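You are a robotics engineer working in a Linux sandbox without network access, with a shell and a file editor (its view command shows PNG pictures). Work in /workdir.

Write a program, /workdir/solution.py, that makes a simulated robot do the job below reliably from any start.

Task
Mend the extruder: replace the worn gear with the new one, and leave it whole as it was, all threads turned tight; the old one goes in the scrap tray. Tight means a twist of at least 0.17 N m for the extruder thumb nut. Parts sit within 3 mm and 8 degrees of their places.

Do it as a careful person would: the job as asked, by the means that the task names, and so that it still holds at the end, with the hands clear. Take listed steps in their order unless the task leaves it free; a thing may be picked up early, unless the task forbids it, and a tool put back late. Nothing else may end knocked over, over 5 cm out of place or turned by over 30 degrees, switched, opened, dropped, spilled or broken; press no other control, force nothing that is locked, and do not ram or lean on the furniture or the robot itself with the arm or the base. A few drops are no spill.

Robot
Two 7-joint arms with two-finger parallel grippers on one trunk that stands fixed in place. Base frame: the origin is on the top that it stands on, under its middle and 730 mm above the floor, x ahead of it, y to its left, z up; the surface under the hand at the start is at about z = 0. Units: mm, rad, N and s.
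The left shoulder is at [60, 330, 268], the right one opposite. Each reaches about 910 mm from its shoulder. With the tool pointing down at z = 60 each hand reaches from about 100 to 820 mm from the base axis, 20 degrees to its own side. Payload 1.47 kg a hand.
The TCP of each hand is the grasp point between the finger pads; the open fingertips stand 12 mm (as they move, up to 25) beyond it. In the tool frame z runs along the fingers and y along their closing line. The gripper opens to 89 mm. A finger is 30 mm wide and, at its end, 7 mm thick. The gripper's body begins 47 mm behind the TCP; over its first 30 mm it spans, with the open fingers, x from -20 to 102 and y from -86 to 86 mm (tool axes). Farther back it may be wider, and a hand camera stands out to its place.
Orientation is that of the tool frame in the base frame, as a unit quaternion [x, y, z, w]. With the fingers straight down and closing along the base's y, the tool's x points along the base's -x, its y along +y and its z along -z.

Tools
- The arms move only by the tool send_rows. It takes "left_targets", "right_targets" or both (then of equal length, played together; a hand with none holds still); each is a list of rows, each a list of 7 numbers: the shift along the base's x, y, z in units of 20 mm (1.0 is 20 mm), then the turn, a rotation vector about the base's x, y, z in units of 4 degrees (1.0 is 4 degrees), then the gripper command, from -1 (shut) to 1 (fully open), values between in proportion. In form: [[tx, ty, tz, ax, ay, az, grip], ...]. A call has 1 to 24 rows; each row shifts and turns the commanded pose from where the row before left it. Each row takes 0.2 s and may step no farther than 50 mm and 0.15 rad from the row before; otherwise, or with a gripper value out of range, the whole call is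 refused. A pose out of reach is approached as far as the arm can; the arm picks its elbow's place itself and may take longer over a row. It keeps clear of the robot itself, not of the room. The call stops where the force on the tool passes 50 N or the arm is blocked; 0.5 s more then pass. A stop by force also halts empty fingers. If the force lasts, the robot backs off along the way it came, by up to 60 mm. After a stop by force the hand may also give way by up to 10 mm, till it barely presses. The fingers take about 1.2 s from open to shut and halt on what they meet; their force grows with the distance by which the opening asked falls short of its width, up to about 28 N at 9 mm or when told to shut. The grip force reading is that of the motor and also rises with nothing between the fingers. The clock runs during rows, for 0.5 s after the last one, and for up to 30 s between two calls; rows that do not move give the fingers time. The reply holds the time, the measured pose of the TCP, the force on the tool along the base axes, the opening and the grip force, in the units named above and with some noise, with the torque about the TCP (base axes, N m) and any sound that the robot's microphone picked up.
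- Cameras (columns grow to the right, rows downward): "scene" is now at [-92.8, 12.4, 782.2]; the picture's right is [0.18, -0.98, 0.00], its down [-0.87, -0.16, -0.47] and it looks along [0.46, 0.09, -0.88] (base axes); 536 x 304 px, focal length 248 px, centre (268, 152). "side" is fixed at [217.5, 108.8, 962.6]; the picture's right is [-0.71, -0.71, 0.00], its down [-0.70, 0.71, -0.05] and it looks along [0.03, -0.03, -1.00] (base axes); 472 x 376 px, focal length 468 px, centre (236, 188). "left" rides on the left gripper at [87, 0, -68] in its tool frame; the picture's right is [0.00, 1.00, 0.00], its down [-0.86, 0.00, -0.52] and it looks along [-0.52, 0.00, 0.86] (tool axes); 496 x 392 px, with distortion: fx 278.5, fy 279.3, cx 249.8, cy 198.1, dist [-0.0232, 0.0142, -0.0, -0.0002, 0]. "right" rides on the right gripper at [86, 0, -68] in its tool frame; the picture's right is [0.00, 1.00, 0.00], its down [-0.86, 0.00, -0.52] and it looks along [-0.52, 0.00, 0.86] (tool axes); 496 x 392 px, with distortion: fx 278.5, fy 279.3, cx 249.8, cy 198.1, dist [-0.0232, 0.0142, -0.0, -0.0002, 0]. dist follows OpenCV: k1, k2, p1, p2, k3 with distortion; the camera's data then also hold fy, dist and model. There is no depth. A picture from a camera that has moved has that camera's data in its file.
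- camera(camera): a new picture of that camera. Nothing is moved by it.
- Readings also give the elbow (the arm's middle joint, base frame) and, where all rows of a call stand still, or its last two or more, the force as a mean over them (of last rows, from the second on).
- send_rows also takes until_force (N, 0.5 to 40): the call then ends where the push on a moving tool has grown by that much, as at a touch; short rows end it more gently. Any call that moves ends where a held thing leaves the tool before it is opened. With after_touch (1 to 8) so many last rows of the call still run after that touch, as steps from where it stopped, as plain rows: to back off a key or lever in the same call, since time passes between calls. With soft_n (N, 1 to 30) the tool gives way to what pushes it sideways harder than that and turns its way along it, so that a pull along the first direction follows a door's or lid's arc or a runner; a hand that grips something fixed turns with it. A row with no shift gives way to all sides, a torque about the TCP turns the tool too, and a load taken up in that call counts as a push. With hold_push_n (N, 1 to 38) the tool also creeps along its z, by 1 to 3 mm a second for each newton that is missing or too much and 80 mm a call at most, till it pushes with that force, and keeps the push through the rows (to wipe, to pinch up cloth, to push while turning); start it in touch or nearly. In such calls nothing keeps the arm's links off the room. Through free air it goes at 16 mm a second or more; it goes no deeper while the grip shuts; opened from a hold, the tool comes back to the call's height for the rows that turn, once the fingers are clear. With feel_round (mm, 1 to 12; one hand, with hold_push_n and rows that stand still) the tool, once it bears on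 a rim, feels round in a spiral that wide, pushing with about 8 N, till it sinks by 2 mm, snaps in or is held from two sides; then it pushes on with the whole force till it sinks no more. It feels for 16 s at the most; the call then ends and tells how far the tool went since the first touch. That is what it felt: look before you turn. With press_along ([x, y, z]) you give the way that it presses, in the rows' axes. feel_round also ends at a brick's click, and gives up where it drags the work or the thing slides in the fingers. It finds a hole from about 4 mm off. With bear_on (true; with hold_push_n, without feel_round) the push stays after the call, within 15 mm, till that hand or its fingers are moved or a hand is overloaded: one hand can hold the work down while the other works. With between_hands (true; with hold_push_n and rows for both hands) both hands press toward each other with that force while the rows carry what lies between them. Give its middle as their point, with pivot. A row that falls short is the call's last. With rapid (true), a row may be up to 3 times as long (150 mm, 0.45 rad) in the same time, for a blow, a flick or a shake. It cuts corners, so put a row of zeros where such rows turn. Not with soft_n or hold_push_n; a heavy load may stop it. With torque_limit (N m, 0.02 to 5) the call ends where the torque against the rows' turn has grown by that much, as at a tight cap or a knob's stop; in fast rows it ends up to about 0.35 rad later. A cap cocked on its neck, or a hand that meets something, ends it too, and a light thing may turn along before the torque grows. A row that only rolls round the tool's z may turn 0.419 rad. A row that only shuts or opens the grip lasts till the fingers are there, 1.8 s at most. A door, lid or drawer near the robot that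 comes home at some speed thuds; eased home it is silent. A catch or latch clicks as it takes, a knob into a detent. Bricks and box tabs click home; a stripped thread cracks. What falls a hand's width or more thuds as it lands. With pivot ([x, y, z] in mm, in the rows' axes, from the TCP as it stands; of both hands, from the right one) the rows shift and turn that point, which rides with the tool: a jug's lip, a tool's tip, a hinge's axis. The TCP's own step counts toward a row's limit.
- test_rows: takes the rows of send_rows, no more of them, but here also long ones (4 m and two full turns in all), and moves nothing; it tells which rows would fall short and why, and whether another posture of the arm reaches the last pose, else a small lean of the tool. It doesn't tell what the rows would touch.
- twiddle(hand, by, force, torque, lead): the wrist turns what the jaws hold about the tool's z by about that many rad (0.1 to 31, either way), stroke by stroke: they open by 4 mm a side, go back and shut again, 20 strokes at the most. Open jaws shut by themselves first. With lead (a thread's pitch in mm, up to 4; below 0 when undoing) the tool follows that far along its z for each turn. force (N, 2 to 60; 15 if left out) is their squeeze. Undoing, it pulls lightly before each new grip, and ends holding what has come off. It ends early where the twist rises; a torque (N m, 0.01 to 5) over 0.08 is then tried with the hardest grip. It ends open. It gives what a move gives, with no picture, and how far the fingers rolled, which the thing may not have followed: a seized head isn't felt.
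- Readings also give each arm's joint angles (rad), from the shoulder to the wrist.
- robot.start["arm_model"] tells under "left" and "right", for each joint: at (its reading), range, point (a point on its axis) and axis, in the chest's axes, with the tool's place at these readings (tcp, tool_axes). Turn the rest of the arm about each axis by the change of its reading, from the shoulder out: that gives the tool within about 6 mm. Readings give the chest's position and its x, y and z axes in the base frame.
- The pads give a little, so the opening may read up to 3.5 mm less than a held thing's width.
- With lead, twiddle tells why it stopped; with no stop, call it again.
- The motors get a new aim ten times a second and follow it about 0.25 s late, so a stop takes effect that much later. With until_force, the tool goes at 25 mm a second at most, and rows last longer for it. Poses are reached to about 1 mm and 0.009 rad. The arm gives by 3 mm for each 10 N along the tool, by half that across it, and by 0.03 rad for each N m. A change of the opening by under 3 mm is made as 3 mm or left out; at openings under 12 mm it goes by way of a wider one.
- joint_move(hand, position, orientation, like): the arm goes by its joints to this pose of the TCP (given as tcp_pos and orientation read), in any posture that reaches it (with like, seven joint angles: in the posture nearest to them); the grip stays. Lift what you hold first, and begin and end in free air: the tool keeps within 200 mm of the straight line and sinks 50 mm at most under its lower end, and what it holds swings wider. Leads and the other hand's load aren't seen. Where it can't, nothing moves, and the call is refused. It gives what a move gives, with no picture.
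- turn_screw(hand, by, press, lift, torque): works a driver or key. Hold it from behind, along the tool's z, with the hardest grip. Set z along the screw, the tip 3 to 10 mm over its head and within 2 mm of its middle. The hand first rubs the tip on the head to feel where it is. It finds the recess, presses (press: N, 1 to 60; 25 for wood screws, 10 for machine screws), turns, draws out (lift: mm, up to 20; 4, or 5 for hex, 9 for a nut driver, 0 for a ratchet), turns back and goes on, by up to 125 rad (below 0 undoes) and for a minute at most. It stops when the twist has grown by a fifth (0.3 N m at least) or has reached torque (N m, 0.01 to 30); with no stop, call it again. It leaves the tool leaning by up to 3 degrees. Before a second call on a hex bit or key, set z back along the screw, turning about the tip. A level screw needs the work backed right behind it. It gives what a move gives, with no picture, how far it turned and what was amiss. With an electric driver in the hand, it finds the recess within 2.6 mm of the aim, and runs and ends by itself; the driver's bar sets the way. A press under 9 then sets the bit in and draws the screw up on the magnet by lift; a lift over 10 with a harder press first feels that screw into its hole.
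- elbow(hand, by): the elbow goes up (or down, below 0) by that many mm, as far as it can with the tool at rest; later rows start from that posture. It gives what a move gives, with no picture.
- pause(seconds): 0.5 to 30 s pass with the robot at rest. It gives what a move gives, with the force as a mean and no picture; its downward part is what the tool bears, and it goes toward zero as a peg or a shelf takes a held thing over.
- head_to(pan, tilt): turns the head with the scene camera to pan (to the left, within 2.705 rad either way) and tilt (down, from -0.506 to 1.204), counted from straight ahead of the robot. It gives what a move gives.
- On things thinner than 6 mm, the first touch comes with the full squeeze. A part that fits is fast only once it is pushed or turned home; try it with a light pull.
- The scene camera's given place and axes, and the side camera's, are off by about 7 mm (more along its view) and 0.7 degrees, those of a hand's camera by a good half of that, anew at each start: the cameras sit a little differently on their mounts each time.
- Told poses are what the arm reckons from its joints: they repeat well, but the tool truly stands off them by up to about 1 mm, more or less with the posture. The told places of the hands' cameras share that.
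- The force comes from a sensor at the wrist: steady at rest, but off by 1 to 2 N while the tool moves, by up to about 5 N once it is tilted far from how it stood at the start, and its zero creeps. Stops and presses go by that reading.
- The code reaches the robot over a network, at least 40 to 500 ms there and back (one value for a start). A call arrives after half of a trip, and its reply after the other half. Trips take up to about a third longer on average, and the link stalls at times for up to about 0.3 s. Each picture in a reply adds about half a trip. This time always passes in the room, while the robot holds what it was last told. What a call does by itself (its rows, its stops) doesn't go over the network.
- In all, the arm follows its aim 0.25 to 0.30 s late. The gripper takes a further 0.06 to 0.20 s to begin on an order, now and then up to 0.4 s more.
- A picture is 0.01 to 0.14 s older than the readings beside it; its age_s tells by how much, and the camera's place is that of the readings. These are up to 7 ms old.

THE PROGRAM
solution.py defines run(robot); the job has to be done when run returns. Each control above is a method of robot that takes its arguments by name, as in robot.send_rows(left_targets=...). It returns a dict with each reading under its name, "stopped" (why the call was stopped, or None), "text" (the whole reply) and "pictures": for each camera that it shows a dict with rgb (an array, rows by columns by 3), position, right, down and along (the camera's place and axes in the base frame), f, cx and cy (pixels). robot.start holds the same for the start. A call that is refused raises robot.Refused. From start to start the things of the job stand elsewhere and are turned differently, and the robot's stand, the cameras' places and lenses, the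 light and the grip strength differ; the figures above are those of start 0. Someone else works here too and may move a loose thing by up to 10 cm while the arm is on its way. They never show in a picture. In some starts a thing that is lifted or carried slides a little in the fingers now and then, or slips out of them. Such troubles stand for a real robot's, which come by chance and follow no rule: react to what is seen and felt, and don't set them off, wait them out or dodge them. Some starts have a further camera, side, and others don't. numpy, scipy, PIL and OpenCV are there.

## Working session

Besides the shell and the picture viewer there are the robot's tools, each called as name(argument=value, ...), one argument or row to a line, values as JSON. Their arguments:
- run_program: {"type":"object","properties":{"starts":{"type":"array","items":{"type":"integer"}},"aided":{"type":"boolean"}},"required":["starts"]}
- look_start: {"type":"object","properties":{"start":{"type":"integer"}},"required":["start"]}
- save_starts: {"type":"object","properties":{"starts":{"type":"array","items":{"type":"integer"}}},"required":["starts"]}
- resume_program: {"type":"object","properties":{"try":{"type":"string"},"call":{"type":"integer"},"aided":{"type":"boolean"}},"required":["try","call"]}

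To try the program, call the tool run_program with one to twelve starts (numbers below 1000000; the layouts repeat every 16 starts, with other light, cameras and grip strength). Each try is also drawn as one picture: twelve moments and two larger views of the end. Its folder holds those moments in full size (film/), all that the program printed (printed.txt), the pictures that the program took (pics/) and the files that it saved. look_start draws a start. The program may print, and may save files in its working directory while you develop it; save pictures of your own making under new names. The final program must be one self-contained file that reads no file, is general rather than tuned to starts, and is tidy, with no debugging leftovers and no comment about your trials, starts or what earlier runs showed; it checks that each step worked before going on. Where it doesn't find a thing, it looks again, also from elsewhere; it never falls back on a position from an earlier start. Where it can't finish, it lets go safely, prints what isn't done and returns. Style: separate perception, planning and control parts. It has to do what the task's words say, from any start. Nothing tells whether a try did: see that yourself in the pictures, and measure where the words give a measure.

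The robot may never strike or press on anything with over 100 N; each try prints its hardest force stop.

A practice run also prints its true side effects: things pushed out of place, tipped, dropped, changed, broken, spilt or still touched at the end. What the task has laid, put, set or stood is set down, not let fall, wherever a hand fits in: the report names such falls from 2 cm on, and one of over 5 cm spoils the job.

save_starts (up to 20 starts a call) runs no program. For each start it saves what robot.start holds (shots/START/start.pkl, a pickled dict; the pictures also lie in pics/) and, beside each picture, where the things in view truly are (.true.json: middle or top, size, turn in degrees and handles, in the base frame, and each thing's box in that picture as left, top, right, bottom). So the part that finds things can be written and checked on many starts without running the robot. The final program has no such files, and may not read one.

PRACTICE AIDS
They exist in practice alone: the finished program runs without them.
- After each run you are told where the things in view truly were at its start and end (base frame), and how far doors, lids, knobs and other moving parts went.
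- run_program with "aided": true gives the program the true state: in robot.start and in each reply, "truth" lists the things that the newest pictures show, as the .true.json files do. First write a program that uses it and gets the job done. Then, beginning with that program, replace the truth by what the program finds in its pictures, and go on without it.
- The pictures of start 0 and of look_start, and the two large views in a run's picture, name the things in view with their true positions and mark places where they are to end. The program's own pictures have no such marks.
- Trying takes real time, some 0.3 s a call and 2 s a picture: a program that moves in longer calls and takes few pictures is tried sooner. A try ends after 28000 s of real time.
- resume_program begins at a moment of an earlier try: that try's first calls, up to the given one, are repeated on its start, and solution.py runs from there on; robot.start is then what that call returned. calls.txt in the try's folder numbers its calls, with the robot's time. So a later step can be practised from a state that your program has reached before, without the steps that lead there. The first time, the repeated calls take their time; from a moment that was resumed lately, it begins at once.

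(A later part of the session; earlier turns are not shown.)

```bash
cd /workdir; cat src/h_fitter*
```

```text
# ======================================================================================
# Control: handling the parts
# ======================================================================================

TOUCH = 4.
LONE_PULL = 12.
TIGHT, TIGHT_ENOUGH = 0.24, 0.2


class Fitter:
    """The right hand handles the parts; the left one waits aside, or holds the extruder down."""

    def __init__(self, robot):
        self.scene = Scene()
        self.hand, self.helper = Arm(robot, 'right'), Arm(robot, 'left')
        self.scout = Scout(robot, self.scene, self.hand)
        self.unloaded = self.span = 0.

    # ---- taking and leaving

    def approach(self, part, plan, watch, hover):
        """Comes to hover over the best pose of a plan, planning afresh after each look; returns that pose."""
        hand, scene = self.hand, self.scene
        room = 12. if part.state == LOOSE else 4.
        goal = hand.travel(scene, with_risk(scene, plan(scene, part), hand.opening, scene.solids(without=[part]), room))
        for height, stride in ((hover + 5., 20.), (hover, 2.5)):
            watch(part)
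            planned, goal = goal, min((pose for _, pose in plan(scene, part)), key=goal.differs)
            if goal.differs(planned) > 20.:
                raise Setback(f'the {part.name} needs another grasp than was planned')
            hand.go(hand.true_to(goal.raised(height)), stride=stride)
        return goal

    def lower(self, goal, beyond=0., force=TOUCH, stride=2.5):
        """Lowers the hand until it touches or is that far beyond the goal; returns how far over the goal it is."""
        self.hand.move(self.hand.true_to(goal.raised(-beyond)), stride=stride, until_force=force)
        return self.hand.tool.place[2] - goal.place[2]

    def grips(self, part):
        """Whether the part is between the fingers; if it isn't, it counts as lost."""
        there = self.hand.opening > self.span - 5. and 'left the tool' not in self.hand.stopped
        if not there:
            part.state, part.pose = LOST, self.scene.pose_of(part, self.hand.tool)
        return there

    def check_grip(self, part):
        if not self.grips(part):
            raise Setback(f'the {part.name} is not between the fingers')

    def shut_on(self, part):
        self.unloaded = self.hand.force[2]
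        self.hand.grip(0.)
        self.check_grip(part)
        if self.hand.opening > self.span + 5.:
            raise Setback(f'the fingers met something wider than the {part.name}')

    def grasp(self, part):
        """Shuts the fingers on a part where it sits or lies, and returns its pose in the tool's frame."""
        self.hand.grip(open_width(part))
        hover = part.shape.height / 2 - part.tips + (14. if part.state == LOOSE else 8.)
        goal = self.approach(part, grasp_poses, self.scout.watch, hover)
        self.lower(goal.raised(4.))
        if self.lower(goal) > 3.:
            raise Setback(f'the fingers met something beside the {part.name}')
        in_hand = self.hand.tool.inverse() @ self.scene.pose_of(part)
        self.span = part.shape.height if abs(in_hand.axes[1, 2]) > 0.8 else part.shape.width
        self.shut_on(part)
        return Pose(in_hand.place * [1., 0., 1.], in_hand.axes)

    def lift(self, part, in_hand):
        part.state, part.pose, part.outline = HELD, in_hand, None
        self.scene.fit_held(part, self.scout.look())
        self.hand.go(overhead(self.hand.aim), stride=12.)
        self.check_grip(part)

    def take(self, part):
        """Gets a part into the hand, from wherever it is."""
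        if part.state == LOST:
            self.scout.find_part(part)
        if part.state != HELD:
            in_hand = self.grasp(part)
            if part.state == SEATED:
                (self.unscrew if part.shape is NUT else self.draw_off)(part)
            self.lift(part, in_hand)

    def set_down(self, part, spots, right_it):
        """Rests the held part on one of the spots, lets go, and looks how it lies."""
        hand, scene = self.hand, self.scene
        goal = hand.travel(scene, set_down_poses(scene, part, spots, right_it))
        hand.go(goal.raised(22.), stride=30.)
        height = self.lower(goal, 12., 3.)
        self.check_grip(part)
        if not -11. < height < 14.:
            raise Setback(f'the {part.name} did not come to rest where it should')
        pose = hand.tool @ part.pose
        if pose.tilt < 35.:
            pose = upright(pose.place, pose.yaw).at_height(lowest(part, goal @ part.pose) + part.shape.height / 2)
        hand.grip(open_width(part))
        part.state, part.pose = LOOSE, pose
        hand.go(hand.aim.raised(35.), stride=10.)
        if not scene.track_loose(part, self.scout.look()):
            part.state = LOST
            self.scout.find_part(part)

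    def park(self, part):
        self.set_down(part, free_spots(self.scene, part, (self.hand.shoulder, self.helper.shoulder)), True)

    def withdraw(self):
        """Raises the hand, having let go of anything but a part that it is known to carry."""
        hand = self.hand
        if not any(part.state == HELD and self.grips(part) for part in self.scene.parts) and hand.asked == 0.:
            hand.grip(hand.opening + 12.)
        hand.move(overhead(hand.aim), stride=12.)

    # ---- the left hand

    def rest_helper(self):
        helper = self.helper
        if helper.tool.place[2] < CARRY:
            helper.move(helper.aim.raised(8.), backed_off(helper.aim), stride=10.)
        rest = hand_pose(helper.shoulder + [240., 270., ABOVE_ALL + 10.], -90.)
        helper.travel(self.scene, [(0., rest), (10., rest.spun(-45.))])

    def hold_down(self):
        """The left hand comes in from the side and bears on the extruder's base."""
        helper, scene = self.helper, self.scene
        helper.grip(0.)
        working_hand = mounted(hand_pieces(round(self.hand.opening)), self.hand.tool)
        goal = helper.travel(scene, holding_poses(scene, helper.shoulder, working_hand), backed_off)
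        helper.go(goal.raised(8.), stride=5., until_force=8.)
        helper.move(helper.true_to(goal.raised(-8.)), stride=2., until_force=TOUCH)
        if abs(helper.tool.place[2] - goal.place[2]) > 5.:
            raise Setback("the left hand did not meet the extruder's base")
        helper.send([helper.aim] * 10, hold_push_n=22., press_along=[0., 0., -1.], bear_on=True)

    # ---- undoing and fastening

    def draw_off(self, part):
        """Pulls a part loose; if that takes nearly the extruder's weight, the left hand holds it down."""
        if not self.hand.pull(LONE_PULL, self.unloaded):
            try:
                self.hold_down()
                if not self.hand.pull(40., self.unloaded):
                    raise Setback(f'the {part.name} does not come off')
            finally:
                self.rest_helper()
        self.check_grip(part)

    def roll_limits(self):
        limits = self.hand.roll_limits()
        if limits[1] - limits[0] < 60.:
            raise Setback('the hand has no room to turn the nut')
        return limits

    def turn_nut(self, nut, angle, limits, rate=23.6, **guard):
        """Turns a nut along its thread, gripping it anew at the wrist's limit; false if the guard stops it."""
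        hand, way = self.hand, np.sign(angle)
        fresh, end = limits if way > 0 else limits[::-1]
        while way * angle > 0.1:
            if way * (end - hand.wound) < min(way * angle, 15.):
                hand.grip(nut.shape.width + 9.)
                hand.roll(fresh - hand.wound)
                self.shut_on(nut)
            stroke = way * min(way * angle, way * (end - hand.wound))
            climb = np.diff(np.clip([nut.rise, nut.rise + stroke / 360. * PITCH], 0., THREAD))[0]
            turned, through = hand.roll(stroke, rate, climb, **guard)
            self.check_grip(nut)
            angle, nut.rise = angle - stroke, nut.rise + turned / 360. * PITCH
            if not through and 'torque' not in hand.stopped:
                raise Setback(f'the hand could not turn the {nut.name}')
            if not through:
                return False
        return True

    def unscrew(self, nut):
        limits = self.roll_limits()
        self.turn_nut(nut, 30., limits, rate=5.)
        self.turn_nut(nut, max(THREAD - nut.rise, 0.) / PITCH * 360. + 120., limits)
        for _ in range(8):
            nut.rise = THREAD
            if self.hand.pull(5., self.unloaded):
                return
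            self.turn_nut(nut, 240., limits)
        raise Setback(f'the {nut.name} does not come off its stud')

    def tighten(self, nut, limits):
        """Turns on degree by degree; true if the twist shows that the nut is tight."""
        most = 0.
        for count in range(25):
            self.turn_nut(nut, -1., limits)
            most = max(most, self.hand.torque[2])
            if most >= TIGHT or (count >= 7 and most < 0.07):
                break
        return most >= TIGHT_ENOUGH

    def screw_on(self, nut):
        """Runs the nut down its thread, slowly where it is due to seat, and tightens it."""
        limits = self.roll_limits()
        self.hand.go(self.hand.aim.raised(-1.2))
        for _ in range(10):
            left = nut.rise / PITCH * 360.
            angle, rate = (left - 50., 23.6) if left > 80. else (120., 3.) if left > -40. else (240., 8.)
            if not self.turn_nut(nut, -angle, limits, rate, torque_limit=0.12) and self.tighten(nut, limits):
                return
        raise Setback(f'the {nut.name} does not get tight')

    def snapped(self):
        return 'snap' in self.hand.sounds or not self.hand.pull(3.5, self.unloaded)

    def snap_on(self, spinner):
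        """Pushes the spinner home in the grip, or else harder with the fingertips on top of it."""
        hand, resting = self.hand, self.hand.aim
        self.lower(resting, 14., 28., 1.5)
        if self.snapped():
            return
        self.lower(resting, 3.)
        self.withdraw()
        hand.grip(0.)
        top = resting.raised(spinner.shape.height / 2 - spinner.tips)
        hand.go(top.raised(6.), stride=12.)
        self.lower(top, 22., 40., 1.2)
        self.withdraw()
        self.grasp(spinner)
        if not self.snapped():
            self.lower(hand.aim, 8.)
            raise Setback('the spinner does not snap on')

    # ---- fitting

    def watch_hold(self, part):
        """Looks at the extruder and at the part in the hand, which is taken anew if it has slid."""
        view = self.scout.watch_extruder()
        self.check_grip(part)
        if self.scene.has_slid(part, view):
            self.park(part)
            raise Setback(f'the {part.name} slid in the fingers')

    def offer(self, part):
        """Brings the held part down over its shaft or stud until it rests, feeling for the bore if it catches."""
        hand = self.hand
        entry = SHAFT_TOP + part.shape.height / 2 - part.seat.place[2]
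        goal = self.approach(part, seating_poses, self.watch_hold, entry + 4.).raised(part.rest)
        height = self.lower(goal, 3.5)
        self.check_grip(part)
        if height > 2.5:
            hand.send([hand.aim] * 3, hold_push_n=8., feel_round=4.)
            height = self.lower(hand.aim.at_height(goal.place[2]), 3.5)
            self.check_grip(part)
        if abs(height) > 2.5:
            raise Setback(f'the {part.name} does not go down on its seat')
        part.state, part.rise = SEATED, part.rest

    def take_squarely(self, part):
        """Takes a loose part, setting it down and taking it anew until it sits right in the fingers."""
        for _ in range(5):
            self.take(part)
            if part.outline is not None and held_squarely(part):
                return
            self.park(part)
        raise Setback(f'the {part.name} cannot be got upright into the hand')

    # ---- the steps of the job; each goes on from wherever an earlier try of it has left things

    def prepare(self):
        for arm in (self.helper, self.hand):
            arm.go(overhead(arm.aim, ABOVE_ALL))
        self.rest_helper()
        self.scout.survey()

    def remove(self, part):
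        self.take(part)
        self.park(part)

    def scrapped(self, part):
        if part.state == LOOSE and not self.scene.track_loose(part, self.scout.watch_tray()):
            part.state = LOST
        if part.state == LOST:
            self.scout.find_part(part)
        return self.scene.in_tray(part)

    def scrap(self, part):
        if self.scrapped(part):
            return
        self.take(part)
        self.scout.watch_tray()
        floor = [(0.3 * abs(x), self.scene.tray.outer((x, 0., TRAY_FLOOR))) for x in (0., -15., 15.)]
        self.set_down(part, floor, False)
        if not self.scrapped(part):
            raise Setback(f'the {part.name} is not in the tray')

    def install(self, part):
        self.hand.sounds = ''
        if part.state == LOST:
            self.scout.find_part(part)
        if part.state == SEATED:
            self.grasp(part)
        else:
            self.take_squarely(part)
            self.offer(part)
        if part.shape is NUT:
            self.screw_on(part)
        elif part.shape is SPINNER:
            self.snap_on(part)
        else:
            self.lower(self.hand.aim, 5., 6., 1.5)
        part.rise = 0.
        self.withdraw()
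        if not self.scout.seen_seated(part):
            part.state, part.pose = LOST, self.scene.pose_of(part)
            raise Setback(f'the {part.name} is not to be seen on its seat')
        if part.rise > 3.:
            self.take(part)
            raise Setback(f'the {part.name} stood too high')
        part.rise = 0.

    def stand_clear(self):
        """Sets down what the hand still holds, and raises the hand."""
        self.withdraw()
        for part in self.scene.parts:
            if part.state == HELD:
                self.park(part)
        self.hand.go(overhead(self.hand.aim, 260.))
```

```bash
cd /workdir; cat src/e_plan* src/g_scout*
```

```text
# ======================================================================================
# Planning: routes, and choices of poses for a hand as lists of (cost, pose)
# ======================================================================================

CARRY = 150.
ABOVE_ALL = 320.
MOST_LEAN = 68.


@lru_cache
def hand_points(opening):
    """Points all over the hand, in the tool's axes; closest together on the fingertips."""
    points = []
    for piece in hand_pieces(opening):
        spacing = 3. if piece.top > 0. else 12.
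        ring = piece.outline[::int(spacing / 3)]
        for z in np.linspace(piece.bottom, piece.top, int(min(piece.top - piece.bottom, 90.) / (spacing + 2.)) + 2):
            points.append(np.c_[ring, np.full(len(ring), z)])
        for share in (0.3, 0.65):
            points.append(np.c_[share * ring + (1 - share) * ring.mean(0), np.full(len(ring), piece.top)])
    return np.vstack(points)


def gaps(scene, tool, opening, solids):
    """How far the hand stays from the table and the solids, and how far also from what is only mapped.

    Heights are known best and count fourfold. Clutter, whose height is unknown, counts as a steep heap.
    """
    ground, points = scene.ground, tool.outer(hand_points(round(opening)))
    z, to_clutter = points[:, 2], ground.at(ground.to_clutter, points)
    sure = 4. * z.min()
    for piece, pose in solids:
        near = points[np.linalg.norm(points - pose.outer(piece.middle), axis=1) < piece.radius + 15.]
        sure = piece.distance(pose.inner(near)).min(initial=sure)
    boards = np.maximum(ground.at(ground.to_wood, points), 4. * (z - BOARD_TOP))
    heaps = np.maximum(to_clutter, (z - np.minimum(25. - 2. * to_clutter, 260.)) / 2)
    return sure, min(sure, boards.min(), heaps.min())


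def with_risk(scene, options, opening, solids, wanted=12., least=-2.):
    """Adds to each cost what the lack of room costs, and leaves out the poses that would hit a solid."""
    rooms = [gaps(scene, pose, opening, solids) for _, pose in options]
    return [(cost + (12. * max(1. - likely / wanted, 0.)) ** 2, pose)
            for (cost, pose), (sure, likely) in zip(options, rooms) if sure > least]


def overhead(pose, height=CARRY):
    return pose.at_height(max(pose.place[2], height))


def rolls(start, angle, step=94.):
    """Poses that turn a hand with its fingers down by that angle about the vertical."""
    return [start.spun(-part) for part in np.linspace(0., angle, int(abs(angle) / step) + 2)[1:]]


def routes(scene, start, goal, twist, opening, hub):
    """Ways up, across and down, with the twist made at the goal, at the start or at a hub."""
    solids = scene.solids()
    least = min(5., *(gaps(scene, overhead(end), opening, solids)[1] for end in (start, goal)))
    for height in (CARRY, ABOVE_ALL):
        first, last = overhead(start, height), overhead(goal, height)
        for place in (last.place, first.place, [*hub, max(first.place[2], 200.)]):
            turning = hand_pose(place, hand_yaw(start))
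            route = [first, turning, *rolls(turning, twist), last, goal]
            passed = [pose for a, b in zip(route, route[1:-1]) for pose in steps(a, b, 40., 30.)]
            if all(gaps(scene, pose, opening, solids)[1] >= least for pose in passed):
                yield route


def steps(start, end, stride, rate=None):
    """Even steps from pose to pose; the hand may roll about its own z faster than it turns otherwise."""
    shift = end.place - start.place
    swing = Rotation.from_matrix(start.axes.T @ end.axes).as_rotvec(degrees=True)
    rolling = np.linalg.norm(shift) < 0.2 and np.linalg.norm(swing[:2]) < 0.01
    count = int(max(np.linalg.norm(shift) / stride, np.linalg.norm(swing) / (rate or (23.6 if rolling else 8.3)))) + 1
    return [Pose(start.place + share * shift, start.nudged([0., 0., 0., *(share * swing)]).axes)
            for share in np.arange(1, count + 1) / count]


def viewing_poses(scene, point, height, opening, used=()):
    """Poses from which the hand's camera sees a point, best from another side than the poses used."""
    options, solids = [], scene.solids()
    for lift, cost in ((0., 0.), (55., 25.), (max(ABOVE_ALL - height, 110.), 70.)):
        back = max(0.4 * (height + lift - point[2]) - 60., 0.)
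        for yaw in range(0, 360, 30):
            pose = hand_pose([*(point - back * heading(yaw))[:2], height + lift], yaw)
            alike = sum(max(1. - abs(wrap(yaw - hand_yaw(other))) * len(used) ** 0.6 / 170., 0.) for other in used)
            eye = pose.outer((86., 0., -68.))
            hidden = any(piece.hides(at.inner([point]), at.inner(eye), 4.)[0] for piece, at in solids
                         if piece.distance(at.inner(point)) > 4.) and point[2] < 40.
            options.append((cost + 100. * alike + 40. * hidden, pose))
    return with_risk(scene, options, opening, solids)


def open_width(part):
    return part.shape.width + 12.


def lowest(part, pose):
    return pose.outer(part.shape.body.corners)[:, 2].min()


def grasp_poses(scene, part):
    """Grasps from above. A part that lies is best taken with its top towards the camera and off the pads'
    middle, since the hand can then lean over to stand it up."""
    pose, tips = scene.pose_of(part), part.tips
    if part.state == SEATED:
        yaws = [(0., pose.yaw + a) for a in range(0, 360, 30 if part.shape is NUT else 180)]
        offsets = [(0., 0.)]
    elif pose.tilt < 8. or part.shape is COVER:
        yaws = [(0.1 * abs(wrap(a, 180.)) * (part.shape is SPINNER), pose.yaw + a)
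                for a in range(0, 360, 180 if part.shape is COVER else 15)]
        offsets = [(0., 0.), (25., 4.), (25., -4.), (50., 8.), (50., -8.)]
    else:
        tips = max(-5., lowest(part, pose) + 3. - pose.place[2])
        away = bearing(-pose.axes[:, 2])
        yaws = [(0., away), (90., away + 180.), (130., away + 90.), (130., away - 90.)]
        yaws = [(0., a) for a in range(0, 360, 30)] if pose.tilt > 172. else yaws
        offsets = [(0., 9.), (10., 11.), (10., 7.), (90., 0.), (100., -8.)]
    middle = pose.place + (tips + tip_reach(part.shape.width)) * UP
    return [(first + second, hand_pose(middle - offset * heading(yaw), yaw))
            for first, yaw in yaws for second, offset in offsets]


def held_squarely(part):
    """Whether a held part can go on its seat as it is; a nut has to lie on the axis that the hand rolls about."""
    return (FLIP @ part.pose).tilt < 8. and (part.shape is not NUT or np.hypot(*part.pose.place[:2]) < 2.)


def seating_poses(scene, part):
    """Poses that bring a held part to its seat, best turned as it was."""
    seat, period = scene.extruder @ part.seat, part.shape.period
    if part.shape in (COVER, SPINNER):
        natural = seat.yaw - (hand_pose((0., 0., 0.), 0.) @ part.pose).yaw
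        yaws = [(60. * (spin != 0.), natural + spin) for spin in np.arange(0., 360., period)]
    else:
        yaws = [(0., seat.yaw + a) for a in range(0, 360, 30 if part.shape is NUT else 180)]
    return [(cost, hand_pose(seat.place - hand_pose((0., 0., 0.), yaw).outer(part.pose.place), yaw))
            for cost, yaw in yaws]


def free_spots(scene, part, shoulders):
    """Bare places near the extruder with room all around, and where the hand may turn as it likes."""
    cells, radius = GRID[::5, ::5].reshape(-1, 3), part.shape.length / 2
    bare = scene.ground.at(scene.ground.to_covered, cells) - radius
    cells, bare = cells[bare > 6.], bare[bare > 6.]
    costs = 0.08 * np.linalg.norm(cells - scene.extruder.place, axis=1) + 1.5 * (30. - bare).clip(0.)
    for piece, pose in scene.solids(without=[part]):
        gap = piece.distance(pose.inner(cells + pose.outer(piece.middle)[2] * UP)) - radius
        costs += 2. * ((60. if piece is FOOT else 35.) - gap).clip(0.) + 1000. * (gap < 8.)
    own, other = (np.linalg.norm((cells - shoulder)[:, :2], axis=1) for shoulder in shoulders)
    costs += 0.5 * ((own - 660.).clip(0.) + (280. - other).clip(0.) + (230. - cells[:, 0]).clip(0.))
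    costs += 0.3 * (70. - scene.ground.at(scene.ground.to_clutter, cells)).clip(0.)
    spots = []
    while len(spots) < 6 and costs.min(initial=1000.) < 1000.:
        spots.append((costs.min(), cells[costs.argmin()]))
        costs = costs + 1000. * (np.linalg.norm(cells - spots[-1][1], axis=1) < 35.)
    return spots


def set_down_poses(scene, part, spots, right_it):
    """Poses that rest a held part on one of the spots, with the hand leaning if that stands the part up."""
    top = part.pose.axes[:, 2]
    needed = np.degrees(np.arctan2(top[0], -top[2]))
    lean = min(needed % 360., MOST_LEAN) if needed > 0. or needed < -160. else needed * (needed > -20.)
    leans = [(0., lean), (150., 0.)] if right_it and abs(top[1]) < 0.5 and abs(needed) > 3. else [(0., 0.)]
    options = []
    for first, lean in leans:
        for yaw in range(0, 360, 30):
            tool = hand_pose((0., 0., 0.), yaw, lean)
            held = tool @ part.pose
            options += [(first + second, tool.shifted(spot - [*held.place[:2], lowest(part, held)]))
                        for second, spot in spots]
    return with_risk(scene, options, open_width(part), scene.solids())


def holding_poses(scene, shoulder, working_hand):
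    """Poses in which shut fingers bear on the extruder's base, as far in from its edge as there is room."""
    spots = [(-min(65. - abs(x), 50. - abs(y)), scene.extruder.outer((x, y, BASE.top)))
             for x in (-54., -46., -38., 0., 38., 46., 54.) for y in (-39., 0., 39.) if abs(x) + abs(y) > 0.]
    solids = [(piece, pose) for piece, pose in scene.solids() if piece is not FOOT] + working_hand
    homeward, options = bearing(shoulder - scene.extruder.place), []
    for yaw in [yaw for yaw in scene.extruder.yaw + np.arange(0., 360., 30.) if abs(wrap(yaw - homeward)) < 120.]:
        for lean, twist in ((50., 90.), (50., -90.), (35., 90.), (35., -90.), (28., 180.), (16., 180.)):
            tool = hand_pose((0., 0., 0.), yaw, lean).spun(twist)
            tips = tool.outer(np.vstack([piece.corners for piece in finger_pieces(0.)]))
            contact = tips[tips[:, 2] < tips[:, 2].min() + 0.5].mean(0)
            poses = [(cost + 0.15 * abs(wrap(yaw - homeward)), tool.shifted(spot - contact)) for cost, spot in spots]
            roomy = [option for option in with_risk(scene, poses, 0., solids, 6., 4.)
                     if gaps(scene, option[1].raised(8.), 0., solids)[0] > 3.]
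            options += sorted(roomy, key=lambda option: option[0])[:1]
    return options


def backed_off(pose):
    """Where a leaning hand comes in from."""
    return pose.shifted(70. * heading(bearing(-pose.axes[:, 2])) + 60. * UP)
# ======================================================================================
# Control: looking for things with the working hand's camera
# ======================================================================================

WORK_AREA = (GRID[..., 0] > 70.) & within((60., -330.), 820.)


class Scout:
    """Takes the camera to where it sees a thing, and enters what it finds in the scene."""

    def __init__(self, robot, scene, hand):
        self.robot, self.scene, self.hand = robot, scene, hand

    def look(self):
        picture = self.robot.camera(camera=self.hand.side)['pictures'][self.hand.side]
        return View(picture, self.hand.tool, self.hand.opening, self.scene.correction)

    def views_of(self, point, height, count):
        """Yields views of a point from different sides."""
        used = []
        for _ in range(count):
            used.append(self.hand.travel(self.scene, viewing_poses(self.scene, point, height, self.hand.opening, used)))
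            yield self.look()

    def outlooks(self, near, first):
        """Yields wide views: those at hand, of a likely place, from the head, and at last of all the table."""
        yield from first
        if near is not None:
            yield from self.views_of(near * [1., 1., 0.], 260., 2)
        yield View(self.robot.camera(camera='scene')['pictures']['scene'])
        for point in ((340., -60.), (340., 220.), (180., 80.), (200., -200.)):
            yield from self.views_of(np.array([*point, 0.]), ABOVE_ALL, 2)
        yield View(self.robot.camera(camera='scene')['pictures']['scene'])

    def search(self, name, spot, examine, near=None, first=()):
        """Examines the places that spot finds in one wide view after another, until one is the thing."""
        tried = []
        for view in self.outlooks(near, first):
            places = [patch.place for patch in spot(view)]
            for place in places if near is None else sorted(places, key=partial(apart, near)):
                if all(apart(place, other) > 25. for other in tried):
                    tried.append(place)
                    if examine(place):
                        return
        raise Setback(f'the {name} is nowhere to be seen')

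    def find_extruder(self, near=None, first=()):
        def examine(place):
            return any(self.scene.find_extruder(view, place) for view in self.views_of(place, ABOVE_ALL, 2))

        self.search('extruder', lambda view: scan(view, 'blue', BASE.top, 130., 100., WORK_AREA), examine, near, first)

    def find_tray(self, near=None, first=()):
        def spot(view):
            solids = self.scene.solids(view.tool, [TRAY])
            return scan(view, 'red', 24., TRAY.length, TRAY.width, WORK_AREA, solids)

        def examine(place):
            for view in self.views_of(place, 250., 2):
                if self.scene.find_tray(view, place):
                    self.scene.ground.add(view, self.scene.solids(view.tool))
                    return True
            return False

        self.search('scrap tray', spot, examine, near, first)

    def find_part(self, part, first=()):
        """Finds a lost part, starting where it was last; the new gear is first sought near the tray."""
        scene = self.scene
        near = (scene.tray if part.pose is None else part.pose).place
        self.hand.go(overhead(self.hand.aim), stride=20.)
        self.hand.grip(89.)
        if part.pose is not None and apart(near, scene.extruder.place) < 80. and self.seen_seated(part):
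            return
        allowed = WORK_AREA & (scene.ground.to_clutter > -20.)
        self.search(part.name, lambda view: scene.sightings(part, view, allowed),
                    lambda place: scene.identify(part, list(self.views_of(place, CARRY, 2)), place), near, first)

    def seen_seated(self, part):
        """Looks from here and from two sides whether a part is on its seat, and notes how high it stands."""
        for view in chain([self.look()], self.views_of(self.scene.extruder.outer(part.seat.place), CARRY, 2)):
            rise = self.scene.rise_of(part, view) if self.scene.track_extruder(view) else None
            if rise is not None:
                part.state, part.rise = SEATED, rise
                return True
        return False

    def watch_extruder(self):
        """Makes sure from here that the extruder is still where it was, and returns the view."""
        view = self.look()
        if not self.scene.track_extruder(view):
            self.find_extruder(self.scene.extruder.place)
            raise Setback('the extruder was not where it had been')
        return view

    def watch_tray(self):
        """Finds the tray anew from above it, and returns the view."""
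        near = self.scene.tray.place
        for view in self.views_of(near, 170., 2):
            if self.scene.find_tray(view, near):
                return view
        self.find_tray(near)
        return self.look()

    def watch(self, part):
        if part.state == SEATED:
            self.watch_extruder()
        elif not self.scene.track_loose(part, self.look()):
            part.state = LOST
            raise Setback(f'the {part.name} was not where it had been')

    def survey(self):
        """Finds the extruder, calibrates the camera on it, maps the table, and finds the tray and the new gear."""
        scene = self.scene
        overview = View(self.robot.start['pictures']['scene'])
        self.find_extruder(first=[overview])
        wide = list(self.views_of(scene.extruder.place, ABOVE_ALL, 3))
        for view in wide:
            scene.ground.add(view, scene.solids())
        if not scene.calibrate(list(self.views_of(scene.extruder.place + 70. * UP, 165., 4))):
            raise Setback('the close views of the extruder do not agree')
        scene.ground = Ground()
        for view in wide:
            view.camera = view.told @ scene.correction
            scene.ground.add(view, scene.solids())
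        self.find_tray(first=[*wide, overview])
        self.find_part(scene.new, [self.look(), *wide, overview])
```

```bash
cd /workdir; cat src/d_scene*; cat dev/wrap.py dev/lg.sh
```

```text
# ======================================================================================
# Perception: what is where
# ======================================================================================

BOARD_TOP = 9.


def disc(radius):
    size = 2 * int(radius / CELL) + 1
    return cv2.getStructuringElement(cv2.MORPH_ELLIPSE, (size, size))


def opened(mask, radius):
    return cv2.morphologyEx(mask.astype(np.uint8), cv2.MORPH_OPEN, disc(radius)) > 0


def closed(mask, radius):
    return cv2.morphologyEx(mask.astype(np.uint8), cv2.MORPH_CLOSE, disc(radius)) > 0


def patches(mask, least_area):
    _, labels, stats, _ = cv2.connectedComponentsWithStats(mask.astype(np.uint8))
    return mask & (stats[labels, cv2.CC_STAT_AREA] * CELL ** 2 >= least_area)


def signed_distance(mask):
    """For each cell, how far it lies outside the mask."""
    outside, inside = (cv2.distanceTransform(m.astype(np.uint8), cv2.DIST_L2, 5) for m in (~mask, mask))
    return np.minimum(outside, 200.) * CELL - np.minimum(inside, 200.) * CELL


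class Ground:
    """A map of the table top: bare, covered by a wooden board, or cluttered by something else."""

    def __init__(self):
        self.seen, self.bare, self.wood = (np.zeros(GRID.shape[:2], bool) for _ in range(3))
        self.measure()

    def add(self, view, solids):
        high, low = view.image.max(-1), view.image.min(-1)
        r, g, b = np.moveaxis(view.image, -1, 0)
        light = np.log(high + 30.)
        rough = np.abs(cv2.GaussianBlur(light, (0, 0), 1.) - cv2.GaussianBlur(light, (0, 0), 2.5))
        hue = (g - b) / np.maximum(r - b, 1.)
        warm = r - b > np.interp(r, (190., 235.), (0.15, 0.06)) * (r + 15.)
        brown = warm & (r - b < 0.5 * r) & (hue > 0.3) & (hue < 0.9) & (r > 90.)
        grey = (high - low < 0.16 * (high + 15.)) & (high > 60.) & (rough < 0.022) & ~brown
        bare, seen = view.plan(grey.astype(np.uint8), 0., solids)
        wood, wood_seen = view.plan(brown.astype(np.uint8), BOARD_TOP, solids)
        near = np.linalg.norm((GRID - view.camera.place)[..., :2], axis=-1) < 1.5 * view.camera.place[2]
        self.seen |= seen & near
        self.bare |= patches(opened((bare > 0) & seen & near, 12.), 9000.)
        self.wood |= patches(opened((wood > 0) & wood_seen & near, 6.), 1500.)
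        self.measure()

    def measure(self):
        self.to_wood = signed_distance(closed(self.wood, 16.))
        self.to_clutter = signed_distance(patches(opened(self.seen & ~closed(self.bare | self.wood, 20.), 10.), 4000.))
        self.to_covered = signed_distance(~self.bare | self.wood)

    @staticmethod
    def at(plane, points):
        cells = np.round((np.asarray(points)[..., :2] - GRID[0, 0, :2]) / CELL).astype(int)
        return plane[cells[..., 0].clip(0, plane.shape[0] - 1), cells[..., 1].clip(0, plane.shape[1] - 1)]


SEATED, HELD, LOOSE, LOST = 'seated', 'held', 'loose', 'lost'
FLIP = Pose(axes=turn((1., 0., 0.), 180.))


@dataclass(eq=False)
class Part:
    """A part of the extruder, and where it is now."""
    name: str
    shape: Shape
    seat: Pose           # its place on the extruder
    tips: float          # height of the fingertips over its middle in a grasp
    rest: float = 0.     # how far over its seat it comes to rest before it is fastened
    state: str = SEATED
    rise: float = 0.     # seated: how far over its seat it stands
    pose: Pose = None    # held: in the tool's frame; loose: in the base frame; lost: where it was last
    outline: Pose = None  # held: how the camera saw it in the tool's frame just after the grasp


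class Scene:
    """What is known of the things on the table, kept up to date from views."""

    def __init__(self):
        self.extruder = self.tray = None
        self.correction = Pose()
        self.ground = Ground()
        self.spinner = Part('spinner', SPINNER, Pose((0., 0., 97.5)), -4.8, 1.5)
        self.nuts = [Part(f'thumb nut {i + 1}', NUT, Pose((x, 0., 94.5)), -2.3, THREAD) for i, x in enumerate(STUDS)]
        self.cover = Part('cover', COVER, Pose((0., 0., 84.)), -2.2)
        self.worn = Part('worn gear', WORN_GEAR, Pose((0., 0., 68.)), 1.)
        self.new = Part('new gear', NEW_GEAR, Pose((0., 0., 68.)), 1., state=LOST)
        self.parts = [self.spinner, *self.nuts, self.cover, self.worn, self.new]

    def pose_of(self, part, tool=None):
        """In the base frame; None if that isn't known."""
        if part.state == SEATED and self.extruder is not None:
            return self.extruder @ part.seat.raised(part.rise)
        if part.state == HELD and tool is not None:
            return tool @ part.pose
        return part.pose if part.state == LOOSE else None

    def bodies(self, tool=None, without=()):
        """The parts whose place is known, as (piece, pose); what is held only if the tool is given."""
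        placed = [(part.shape.body, self.pose_of(part, tool)) for part in self.parts if part not in without]
        return [(body, pose) for body, pose in placed if pose is not None]

    def solids(self, tool=None, without=()):
        """The same with the extruder and the tray."""
        found = self.bodies(tool, without)
        if self.tray is not None and TRAY not in without:
            found += mounted(TRAY_WALLS, self.tray)
        if self.extruder is not None and EXTRUDER not in without:
            found += mounted([FOOT, *EXTRUDER[1:]], self.extruder)
        return found

    def in_tray(self, part):
        return part.state == LOOSE and (np.abs(self.tray.inner(part.pose.place)) < [44., 34., 14.]).all()

    def fit_extruder(self, view, guess, reaches):
        seated = [part for part in self.parts if part.state == SEATED]
        others = [(part.shape.body, guess @ part.seat.raised(part.rise)) for part in seated]
        others += self.solids(view.tool, [EXTRUDER, *seated])
        return fit([view], mounted(EXTRUDER), guess, (8., 8., 0., 0., 0., 5.), reaches, others)

    def track_extruder(self, view):
        """Follows small shifts of the extruder; false if it isn't about where it was."""
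        found = self.fit_extruder(view, self.extruder, (6., 3., 2.))
        if found.good and found.count >= 40:
            self.extruder = found.pose
        return found.good and found.count >= 40

    def find_extruder(self, view, near):
        """Looks for the blue base, and tells its ends apart by the black lever."""
        for patch in scan(view, 'blue', BASE.top, 130., 100., within(near, 70.)):
            guess = patch.at_height(0. if self.extruder is None else self.extruder.place[2])
            found = self.fit_extruder(view, lever_first([view], guess), (10., 6., 4., 2.))
            if found.count >= 40 and found.support >= 0.5:
                self.extruder = found.pose
                return True
        return False

    def calibrate(self, views):
        """Finds the camera's true place on the hand, and the whole extruder, from views all around it."""
        model = mounted(EXTRUDER)
        for part in (self.spinner, *self.nuts, self.cover):
            model += mounted(part.shape.pieces[:2 if part.shape is NUT else 1], part.seat)
        found = fit(views, model, lever_first(views, self.extruder), (8., 8., 0.5, 0.2, 0.2, 4.),
                    (12., 8., 5., 3., 2., 2.), camera_freedom=(4., 4., 6., 0.5, 0.5, 0.5))
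        if found.support >= 0.7:
            self.extruder, self.correction = found.pose, found.correction
        return found.support >= 0.7

    def find_tray(self, view, near):
        others = self.solids(view.tool, [TRAY])
        for patch in scan(view, 'red', 24., TRAY.length, TRAY.width, within(near, 70.), others):
            guess = patch.at_height(BOARD_TOP + TRAY.height / 2)
            found = fit([view], mounted(TRAY.pieces), guess, (6., 6., 2., 1., 1., 5.), (10., 6., 4., 3.), others)
            if found.count >= 40 and found.support >= 0.45:
                self.tray = found.pose
                return True
        return False

    def fit_part(self, part, views, guess, freedom, reaches=(6., 3., 2.)):
        """Fits a part near the guess, trying other turns of its lobes if the first doesn't suit."""
        nearby = self.solids(views[0].tool, [part])
        others = [(piece, pose) for piece, pose in nearby if not passes_through(piece, pose, guess)]
        pieces = [piece for piece in part.shape.pieces if len(others) == len(nearby) or isinstance(piece, Prism)]
        lobed, best = 0. < part.shape.period < 180., None
        for spin in np.arange(3 if lobed else 1) * part.shape.period / 3:
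            found = fit(views, mounted(pieces), guess.spun(spin),
                        (*freedom[:5], 8. if lobed else freedom[5] * bool(part.shape.period)), reaches, others)
            best = found if best is None or found.merit > best.merit + 2. else best
            if best.support > 0.9:
                break
        return best

    def fit_level(self, part, view, guess):
        """Fits a part that can only have shifted sideways and turned about the vertical."""
        steep = np.abs(guess.axes[2])
        return self.fit_part(part, [view], guess, (*(4. * (steep < 0.7)), *(4. * (steep >= 0.7))))

    def track_loose(self, part, view):
        """Follows small shifts of a loose part; false if it isn't about where it was."""
        found = self.fit_level(part, view, part.pose)
        if found.good and found.support >= 0.7:
            part.pose = teeth_down(part, [view], found.pose)
        return found.good and found.support >= 0.7

    def fit_held(self, part, view):
        """Finds how a part sits between the fingers that have just shut on it."""
        level = self.fit_level(part, view, view.tool @ part.pose)
        if level.good:
            part.pose = view.tool.inverse() @ level.pose
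            part.outline = self.held_outline(part, view, part.pose)
        return level.good and part.outline is not None

    def held_outline(self, part, view, guess):
        found = self.fit_part(part, [view], view.tool @ guess, (3., 3., 3., 6., 6., 3.))
        return view.tool.inverse() @ found.pose if found.good else None

    def has_slid(self, part, view):
        """Whether a part has moved in the fingers since the grasp."""
        now = self.held_outline(part, view, part.outline)
        if now is None:
            return True
        change = part.outline.inverse() @ now
        return np.linalg.norm(change.place) > 1.5 or change.tilt > 4.

    def sightings(self, part, view, allowed, z=12.):
        """Patches of the part's colour that no other known thing accounts for."""
        others = self.bodies(view.tool, [part])
        if part.shape.colour in ('dark', 'brass'):
            others += mounted(EXTRUDER[2:7], self.extruder)
        return scan(view, part.shape.colour, z, part.shape.length, part.shape.width, allowed, others, 4)

    def identify(self, part, views, near):
        """Finds how a loose part lies near a place, from two views; false if it isn't there."""
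        fits = []
        twins = [views[1].project(patch.place) for patch in self.sightings(part, views[1], within(near, 80.))]
        for patch in self.sightings(part, views[0], within(near, 60.))[:2] if twins else ():
            pixel = views[0].project(patch.place)
            pair = min(((views[0].on_level(pixel, z), views[1].on_level(twin, z))
                        for twin in twins for z in np.arange(3., 105., 1.5)), key=lambda pair: apart(*pair))
            if apart(*pair) < 12.:
                level = upright((pair[0] + pair[1]) / 2, patch.yaw)
                fits += [self.fit_part(part, views, level @ Pose(axes=axes), (4., 4., 4., *freedom), (8., 5., 3., 2.))
                         for axes, freedom in resting_ways(part.shape)]
        if not fits:
            return False
        best = max(fits, key=lambda found: found.merit)
        if best.support < 0.8:
            leaning = self.fit_part(part, views, best.pose, (4., 4., 4., 15., 15., 15.), (8., 6., 4., 3., 2.))
            best = leaning if leaning.support > best.support + 0.1 else best
        if best.good:
            part.state, part.pose = LOOSE, teeth_down(part, views, best.pose)
        return best.good

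    def rise_of(self, part, view):
        """How far the part stands over its seat; None if the view doesn't show it there."""
        seat = self.extruder @ part.seat
        fits = [self.fit_part(part, [view], seat.raised(rise), (0.3, 0.3, 3., 0., 0., 3.)) for rise in {0., part.rest}]
        best = max(fits, key=lambda found: found.merit)
        return seat.inner(best.pose.place)[2] if best.count >= 12 and best.support >= 0.45 else None


def within(place, radius):
    return np.linalg.norm(GRID[..., :2] - np.asarray(place)[:2], axis=-1) < radius


def lever_first(views, extruder):
    """The extruder's pose, turned end for end if that is where the black lever shows."""
    ways = [extruder, extruder.spun(180.)]
    knobs = np.array([[way.outer(LEVER_KNOB) for way in ways]])
    return ways[sum(view.sample(view.score('dark'), view.project(knobs))[0] for view in views).argmax()]


def teeth_down(part, views, pose):
    """The pose, with a gear's z pointing away from its teeth."""
    return pose @ FLIP if part.shape is NEW_GEAR and teeth_side(views, pose) > 0 else pose


def passes_through(piece, pose, part_pose):
    """Whether a piece is a stud or the shaft that a part sits on."""
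    return piece.top == SHAFT_TOP and piece.distance(pose.inner(part_pose.place)) < 2.


def resting_ways(shape):
    """The ways in which a part can lie on a level top, each with its freedom to turn."""
    ways = [(np.eye(3), (0., 0., 8.))]
    if shape in (NUT, SPINNER):
        ways.append((FLIP.axes, (0., 0., 8.)))
    if shape is not COVER:
        yaws = np.arange(0., 360. if shape in (NUT, SPINNER) else 180., 45.)
        ways += [(turn(UP, yaw) @ turn((0., 1., 0.), 90.), (20., 0., 0.)) for yaw in yaws]
    return ways
# ---- dev only ----
import builtins as _b, pickle as _pk, traceback as _tb, time as _time
np.set_printoptions(suppress=True, precision=1, linewidth=220)
_f = open('log.txt', 'w'); _S = []; _G = dict(t=0., n=0, truth=None, depth=0, call=0)
def _log(*a):
    _b.print('%4d %6.1f' % (_G['call'], _G['t']), *[' '.join(str(x).split()) for x in a], file=_f); _f.flush()
def print(*a): _log('##', *a); _b.print('%.0f' % _G['t'], *a) if not str(a[0]).startswith('Done') else None
def _P(p): return 'None' if p is None else '%s y%.1f t%.1f' % (p.place, p.yaw, p.tilt)
def _true(name, near):
    name = name.replace(' 1', '').replace(' 2', '')
    T = [t for t in _G['truth'] or [] if name in t['name']]
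    if not T: return ''
    t = min(T, key=lambda t: apart(t['centre'], near))
    return 'TRUE %s y%.0f t%s' % (np.array(t['centre']), t['yaw'], t['tilt'])
class _Robot:
    def __init__(s, r): s.r = r; s.start = r.start; s.Refused = r.Refused
    def __getattr__(s, name):
        def call(**kw):
            _G['call'] += 1
            try: o = getattr(s.r, name)(**kw)
            except s.Refused as e: _log('REFUSED', name, e); raise
            _G['t'] = o.get('time', _G['t'])
            if o.get('truth') is not None: _G['truth'] = o['truth']
            skip = ('time', 'left_', 'right_', 'chest', 'head pan', 'left joints', 'right joints', 'truth')
            extra = ' | '.join(l for l in o['text'].split('\n') if not l.startswith(skip))
            extra = extra.replace("the commanded pose now lies on the row's line, as far along as the tool got", '').replace('the force on the tool changed by as much as was asked', 'touch').replace(' (right hand)', '')[:300]
            if name == 'send_rows':
                h = 'left' if 'left_targets' in kw else 'right'; R = np.array(kw[h + '_targets'])
                tool = Pose(o[h + '_tcp_pos'], Rotation.from_quat(o[h + '_orientation']).as_matrix())
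                _log('  >', h[0], len(R), R[:, :3].sum(0) * 20, 'r%.0f' % (R[:, 5].sum() * 4), {k[:5]: v for k, v in kw.items() if 'targets' not in k} or '', '=', tool.place, 'y%.0f l%.1f' % (hand_yaw(tool), 180 - tool.tilt),
                     'q%.0f' % np.degrees(o[h + '_joint angles'][-1]), 'F', np.array(o[h + '_wrist_force']), 'T%.2f' % o[h + '_ft_torque'][2], 'w%.1f' % o[h + '_width'], extra)
            elif name == 'test_rows':
                if 'short' in extra: _log('  ?', extra[:170])
            elif name == 'camera':
                pic = dict(o['pictures'][kw['camera']]); pic['rgb'] = cv2.imencode('.png', pic['rgb'])[1]
                _S.append(dict(call=_G['call'], pic=pic, truth=o.get('truth'), cam=kw['camera']))
            return o
        return call
def _hook(cls, name, after=None, before=None):
    old = getattr(cls, name)
    def new(self, *a, **k):
        if before: before(self, *a, **k)
        r = old(self, *a, **k)
        if after: after(self, r, *a, **k)
        return r
    setattr(cls, name, new)
def _state(sc):
    D = lambda p: None if p is None else (p.place, p.axes)
    return dict(extruder=D(sc.extruder), tray=D(sc.tray), correction=D(sc.correction), parts=[(p.state, p.rise, D(p.pose), D(p.outline)) for p in sc.parts])
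def _looked(s, v):
    _S[-1].update(tool=(v.tool.place, v.tool.axes), width=s.hand.opening, state=_state(s.scene)); _log('  look', len(_S) - 1)
_hook(Scout, 'look', _looked)
_oldfit = fit
def fit(*a, **k):
    r = _oldfit(*a, **k); _G['fit'] = r; return r
_F = lambda r: '%.2f/%d' % (r.support, r.count)
def _ext(s, r, *a): _log('  ext', r, _F(_G['fit']) if 'fit' in _G else '', _P(s.extruder), _true('motor', (0, 0)))
for _n in ('track_extruder', 'find_extruder'): _hook(Scene, _n, _ext)
_hook(Scene, 'calibrate', lambda s, r, *a: (_ext(s, r), _log('  CAL', s.correction.place, Rotation.from_matrix(s.correction.axes).as_rotvec(degrees=True))))
_hook(Scene, 'find_tray', lambda s, r, *a: _log('  tray', r, _F(_G['fit']), _P(s.tray), _true('scrap tray', (0, 0))))
_hook(Scene, 'fit_part', lambda s, r, *a, **k: _G.update(part=r))
_hook(Scene, 'track_loose', lambda s, r, p, v: _log('  loose', p.name, r, _F(_G['part']), _P(p.pose), _true(p.name, p.pose.place)))
_hook(Scene, 'identify', lambda s, r, p, v, near: _log('  identify', p.name, near, r, _P(p.pose), _true(p.name, near)))
_hook(Scene, 'fit_level', lambda s, r, p, v, g: p.state == HELD and _log('  level', p.name, _F(r), _P(FLIP @ v.tool.inverse() @ r.pose)))
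_hook(Scene, 'held_outline', lambda s, r, p, v, g: _log('  outline', p.name, _F(_G['part']), _P(r and FLIP @ r), 'change', r and _P(g.inverse() @ r), _true(p.name, v.tool.place)))
_hook(Scene, 'rise_of', lambda s, r, p, v: _log('  rise', p.name, r and round(r, 1), _F(_G['part']), _true(p.name, s.extruder.outer(p.seat.place))))
_hook(Scene, 'sightings', lambda s, r, p, *a: _log('  sightings', p.name, [q.place[:2].astype(int).tolist() for q in r]))
for _n in ('grasp', 'set_down', 'offer', 'unscrew', 'screw_on', 'snap_on', 'draw_off', 'tighten'):
    _hook(Fitter, _n, before=lambda s, p, *a, _n=_n: _log('*', _n, p.name, p.state, 'rise %.2f' % p.rise, _true(p.name, s.hand.tool.place)))
_hook(Fitter, 'hold_down', before=lambda s: _log('* hold_down'))
_hook(Fitter, 'lower', lambda s, r, *a: _log('  height %.1f' % r, 'off', (s.hand.tool.place - a[0].place)[:2]))
_hook(Arm, 'roll_limits', lambda s, r: _log('  limits', np.array(r)))
_hook(Arm, 'travel', lambda s, r, sc, opts, *a: _log('  travel', s.side[0], r.place, 'y%.0f l%.0f' % (hand_yaw(r), 180 - r.tilt), 'cost %.0f' % [c for c, p in opts if p is r][0], 'of', len(opts)))
_hook(Fitter, '__init__', lambda s, r, *a: _G.update(fitter=s))
_run = run
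def run(robot):
    t0 = _time.process_time()
    try: _run(_Robot(robot))
    except BaseException: _log(_tb.format_exc()[-1500:]); _b.print(_tb.format_exc()[-900:])
    finally:
        g = _G['fitter'].scene.ground
        _pk.dump(dict(shots=_S, ground=[np.packbits(m) for m in (g.seen, g.bare, g.wood)]), open('views.pkl', 'wb'))
        _b.print('cpu %.0f calls %d pics %d' % (_time.process_time() - t0, _G['call'], len(_S)))
#!/bin/bash
# usage: lg.sh run from_call to_call [grep -v pattern]
awk -v a=$2 -v b=$3 '$1>=a && $1<=b' /workdir/runs/$1/log.txt | grep -v "${4:-look [0-9]}" | sed -e 's/; the commanded pose[^|]*//; s/stops so far: [0-9]*, the hardest at [0-9]* N//; s/ r-\?0 / /; s/stopped in row/stop/; s/\. / /g; s/\.\]/]/g; s/\[ /[/g; s/  */ /g; s/thumb //' | cut -c1-${W:-150}
```

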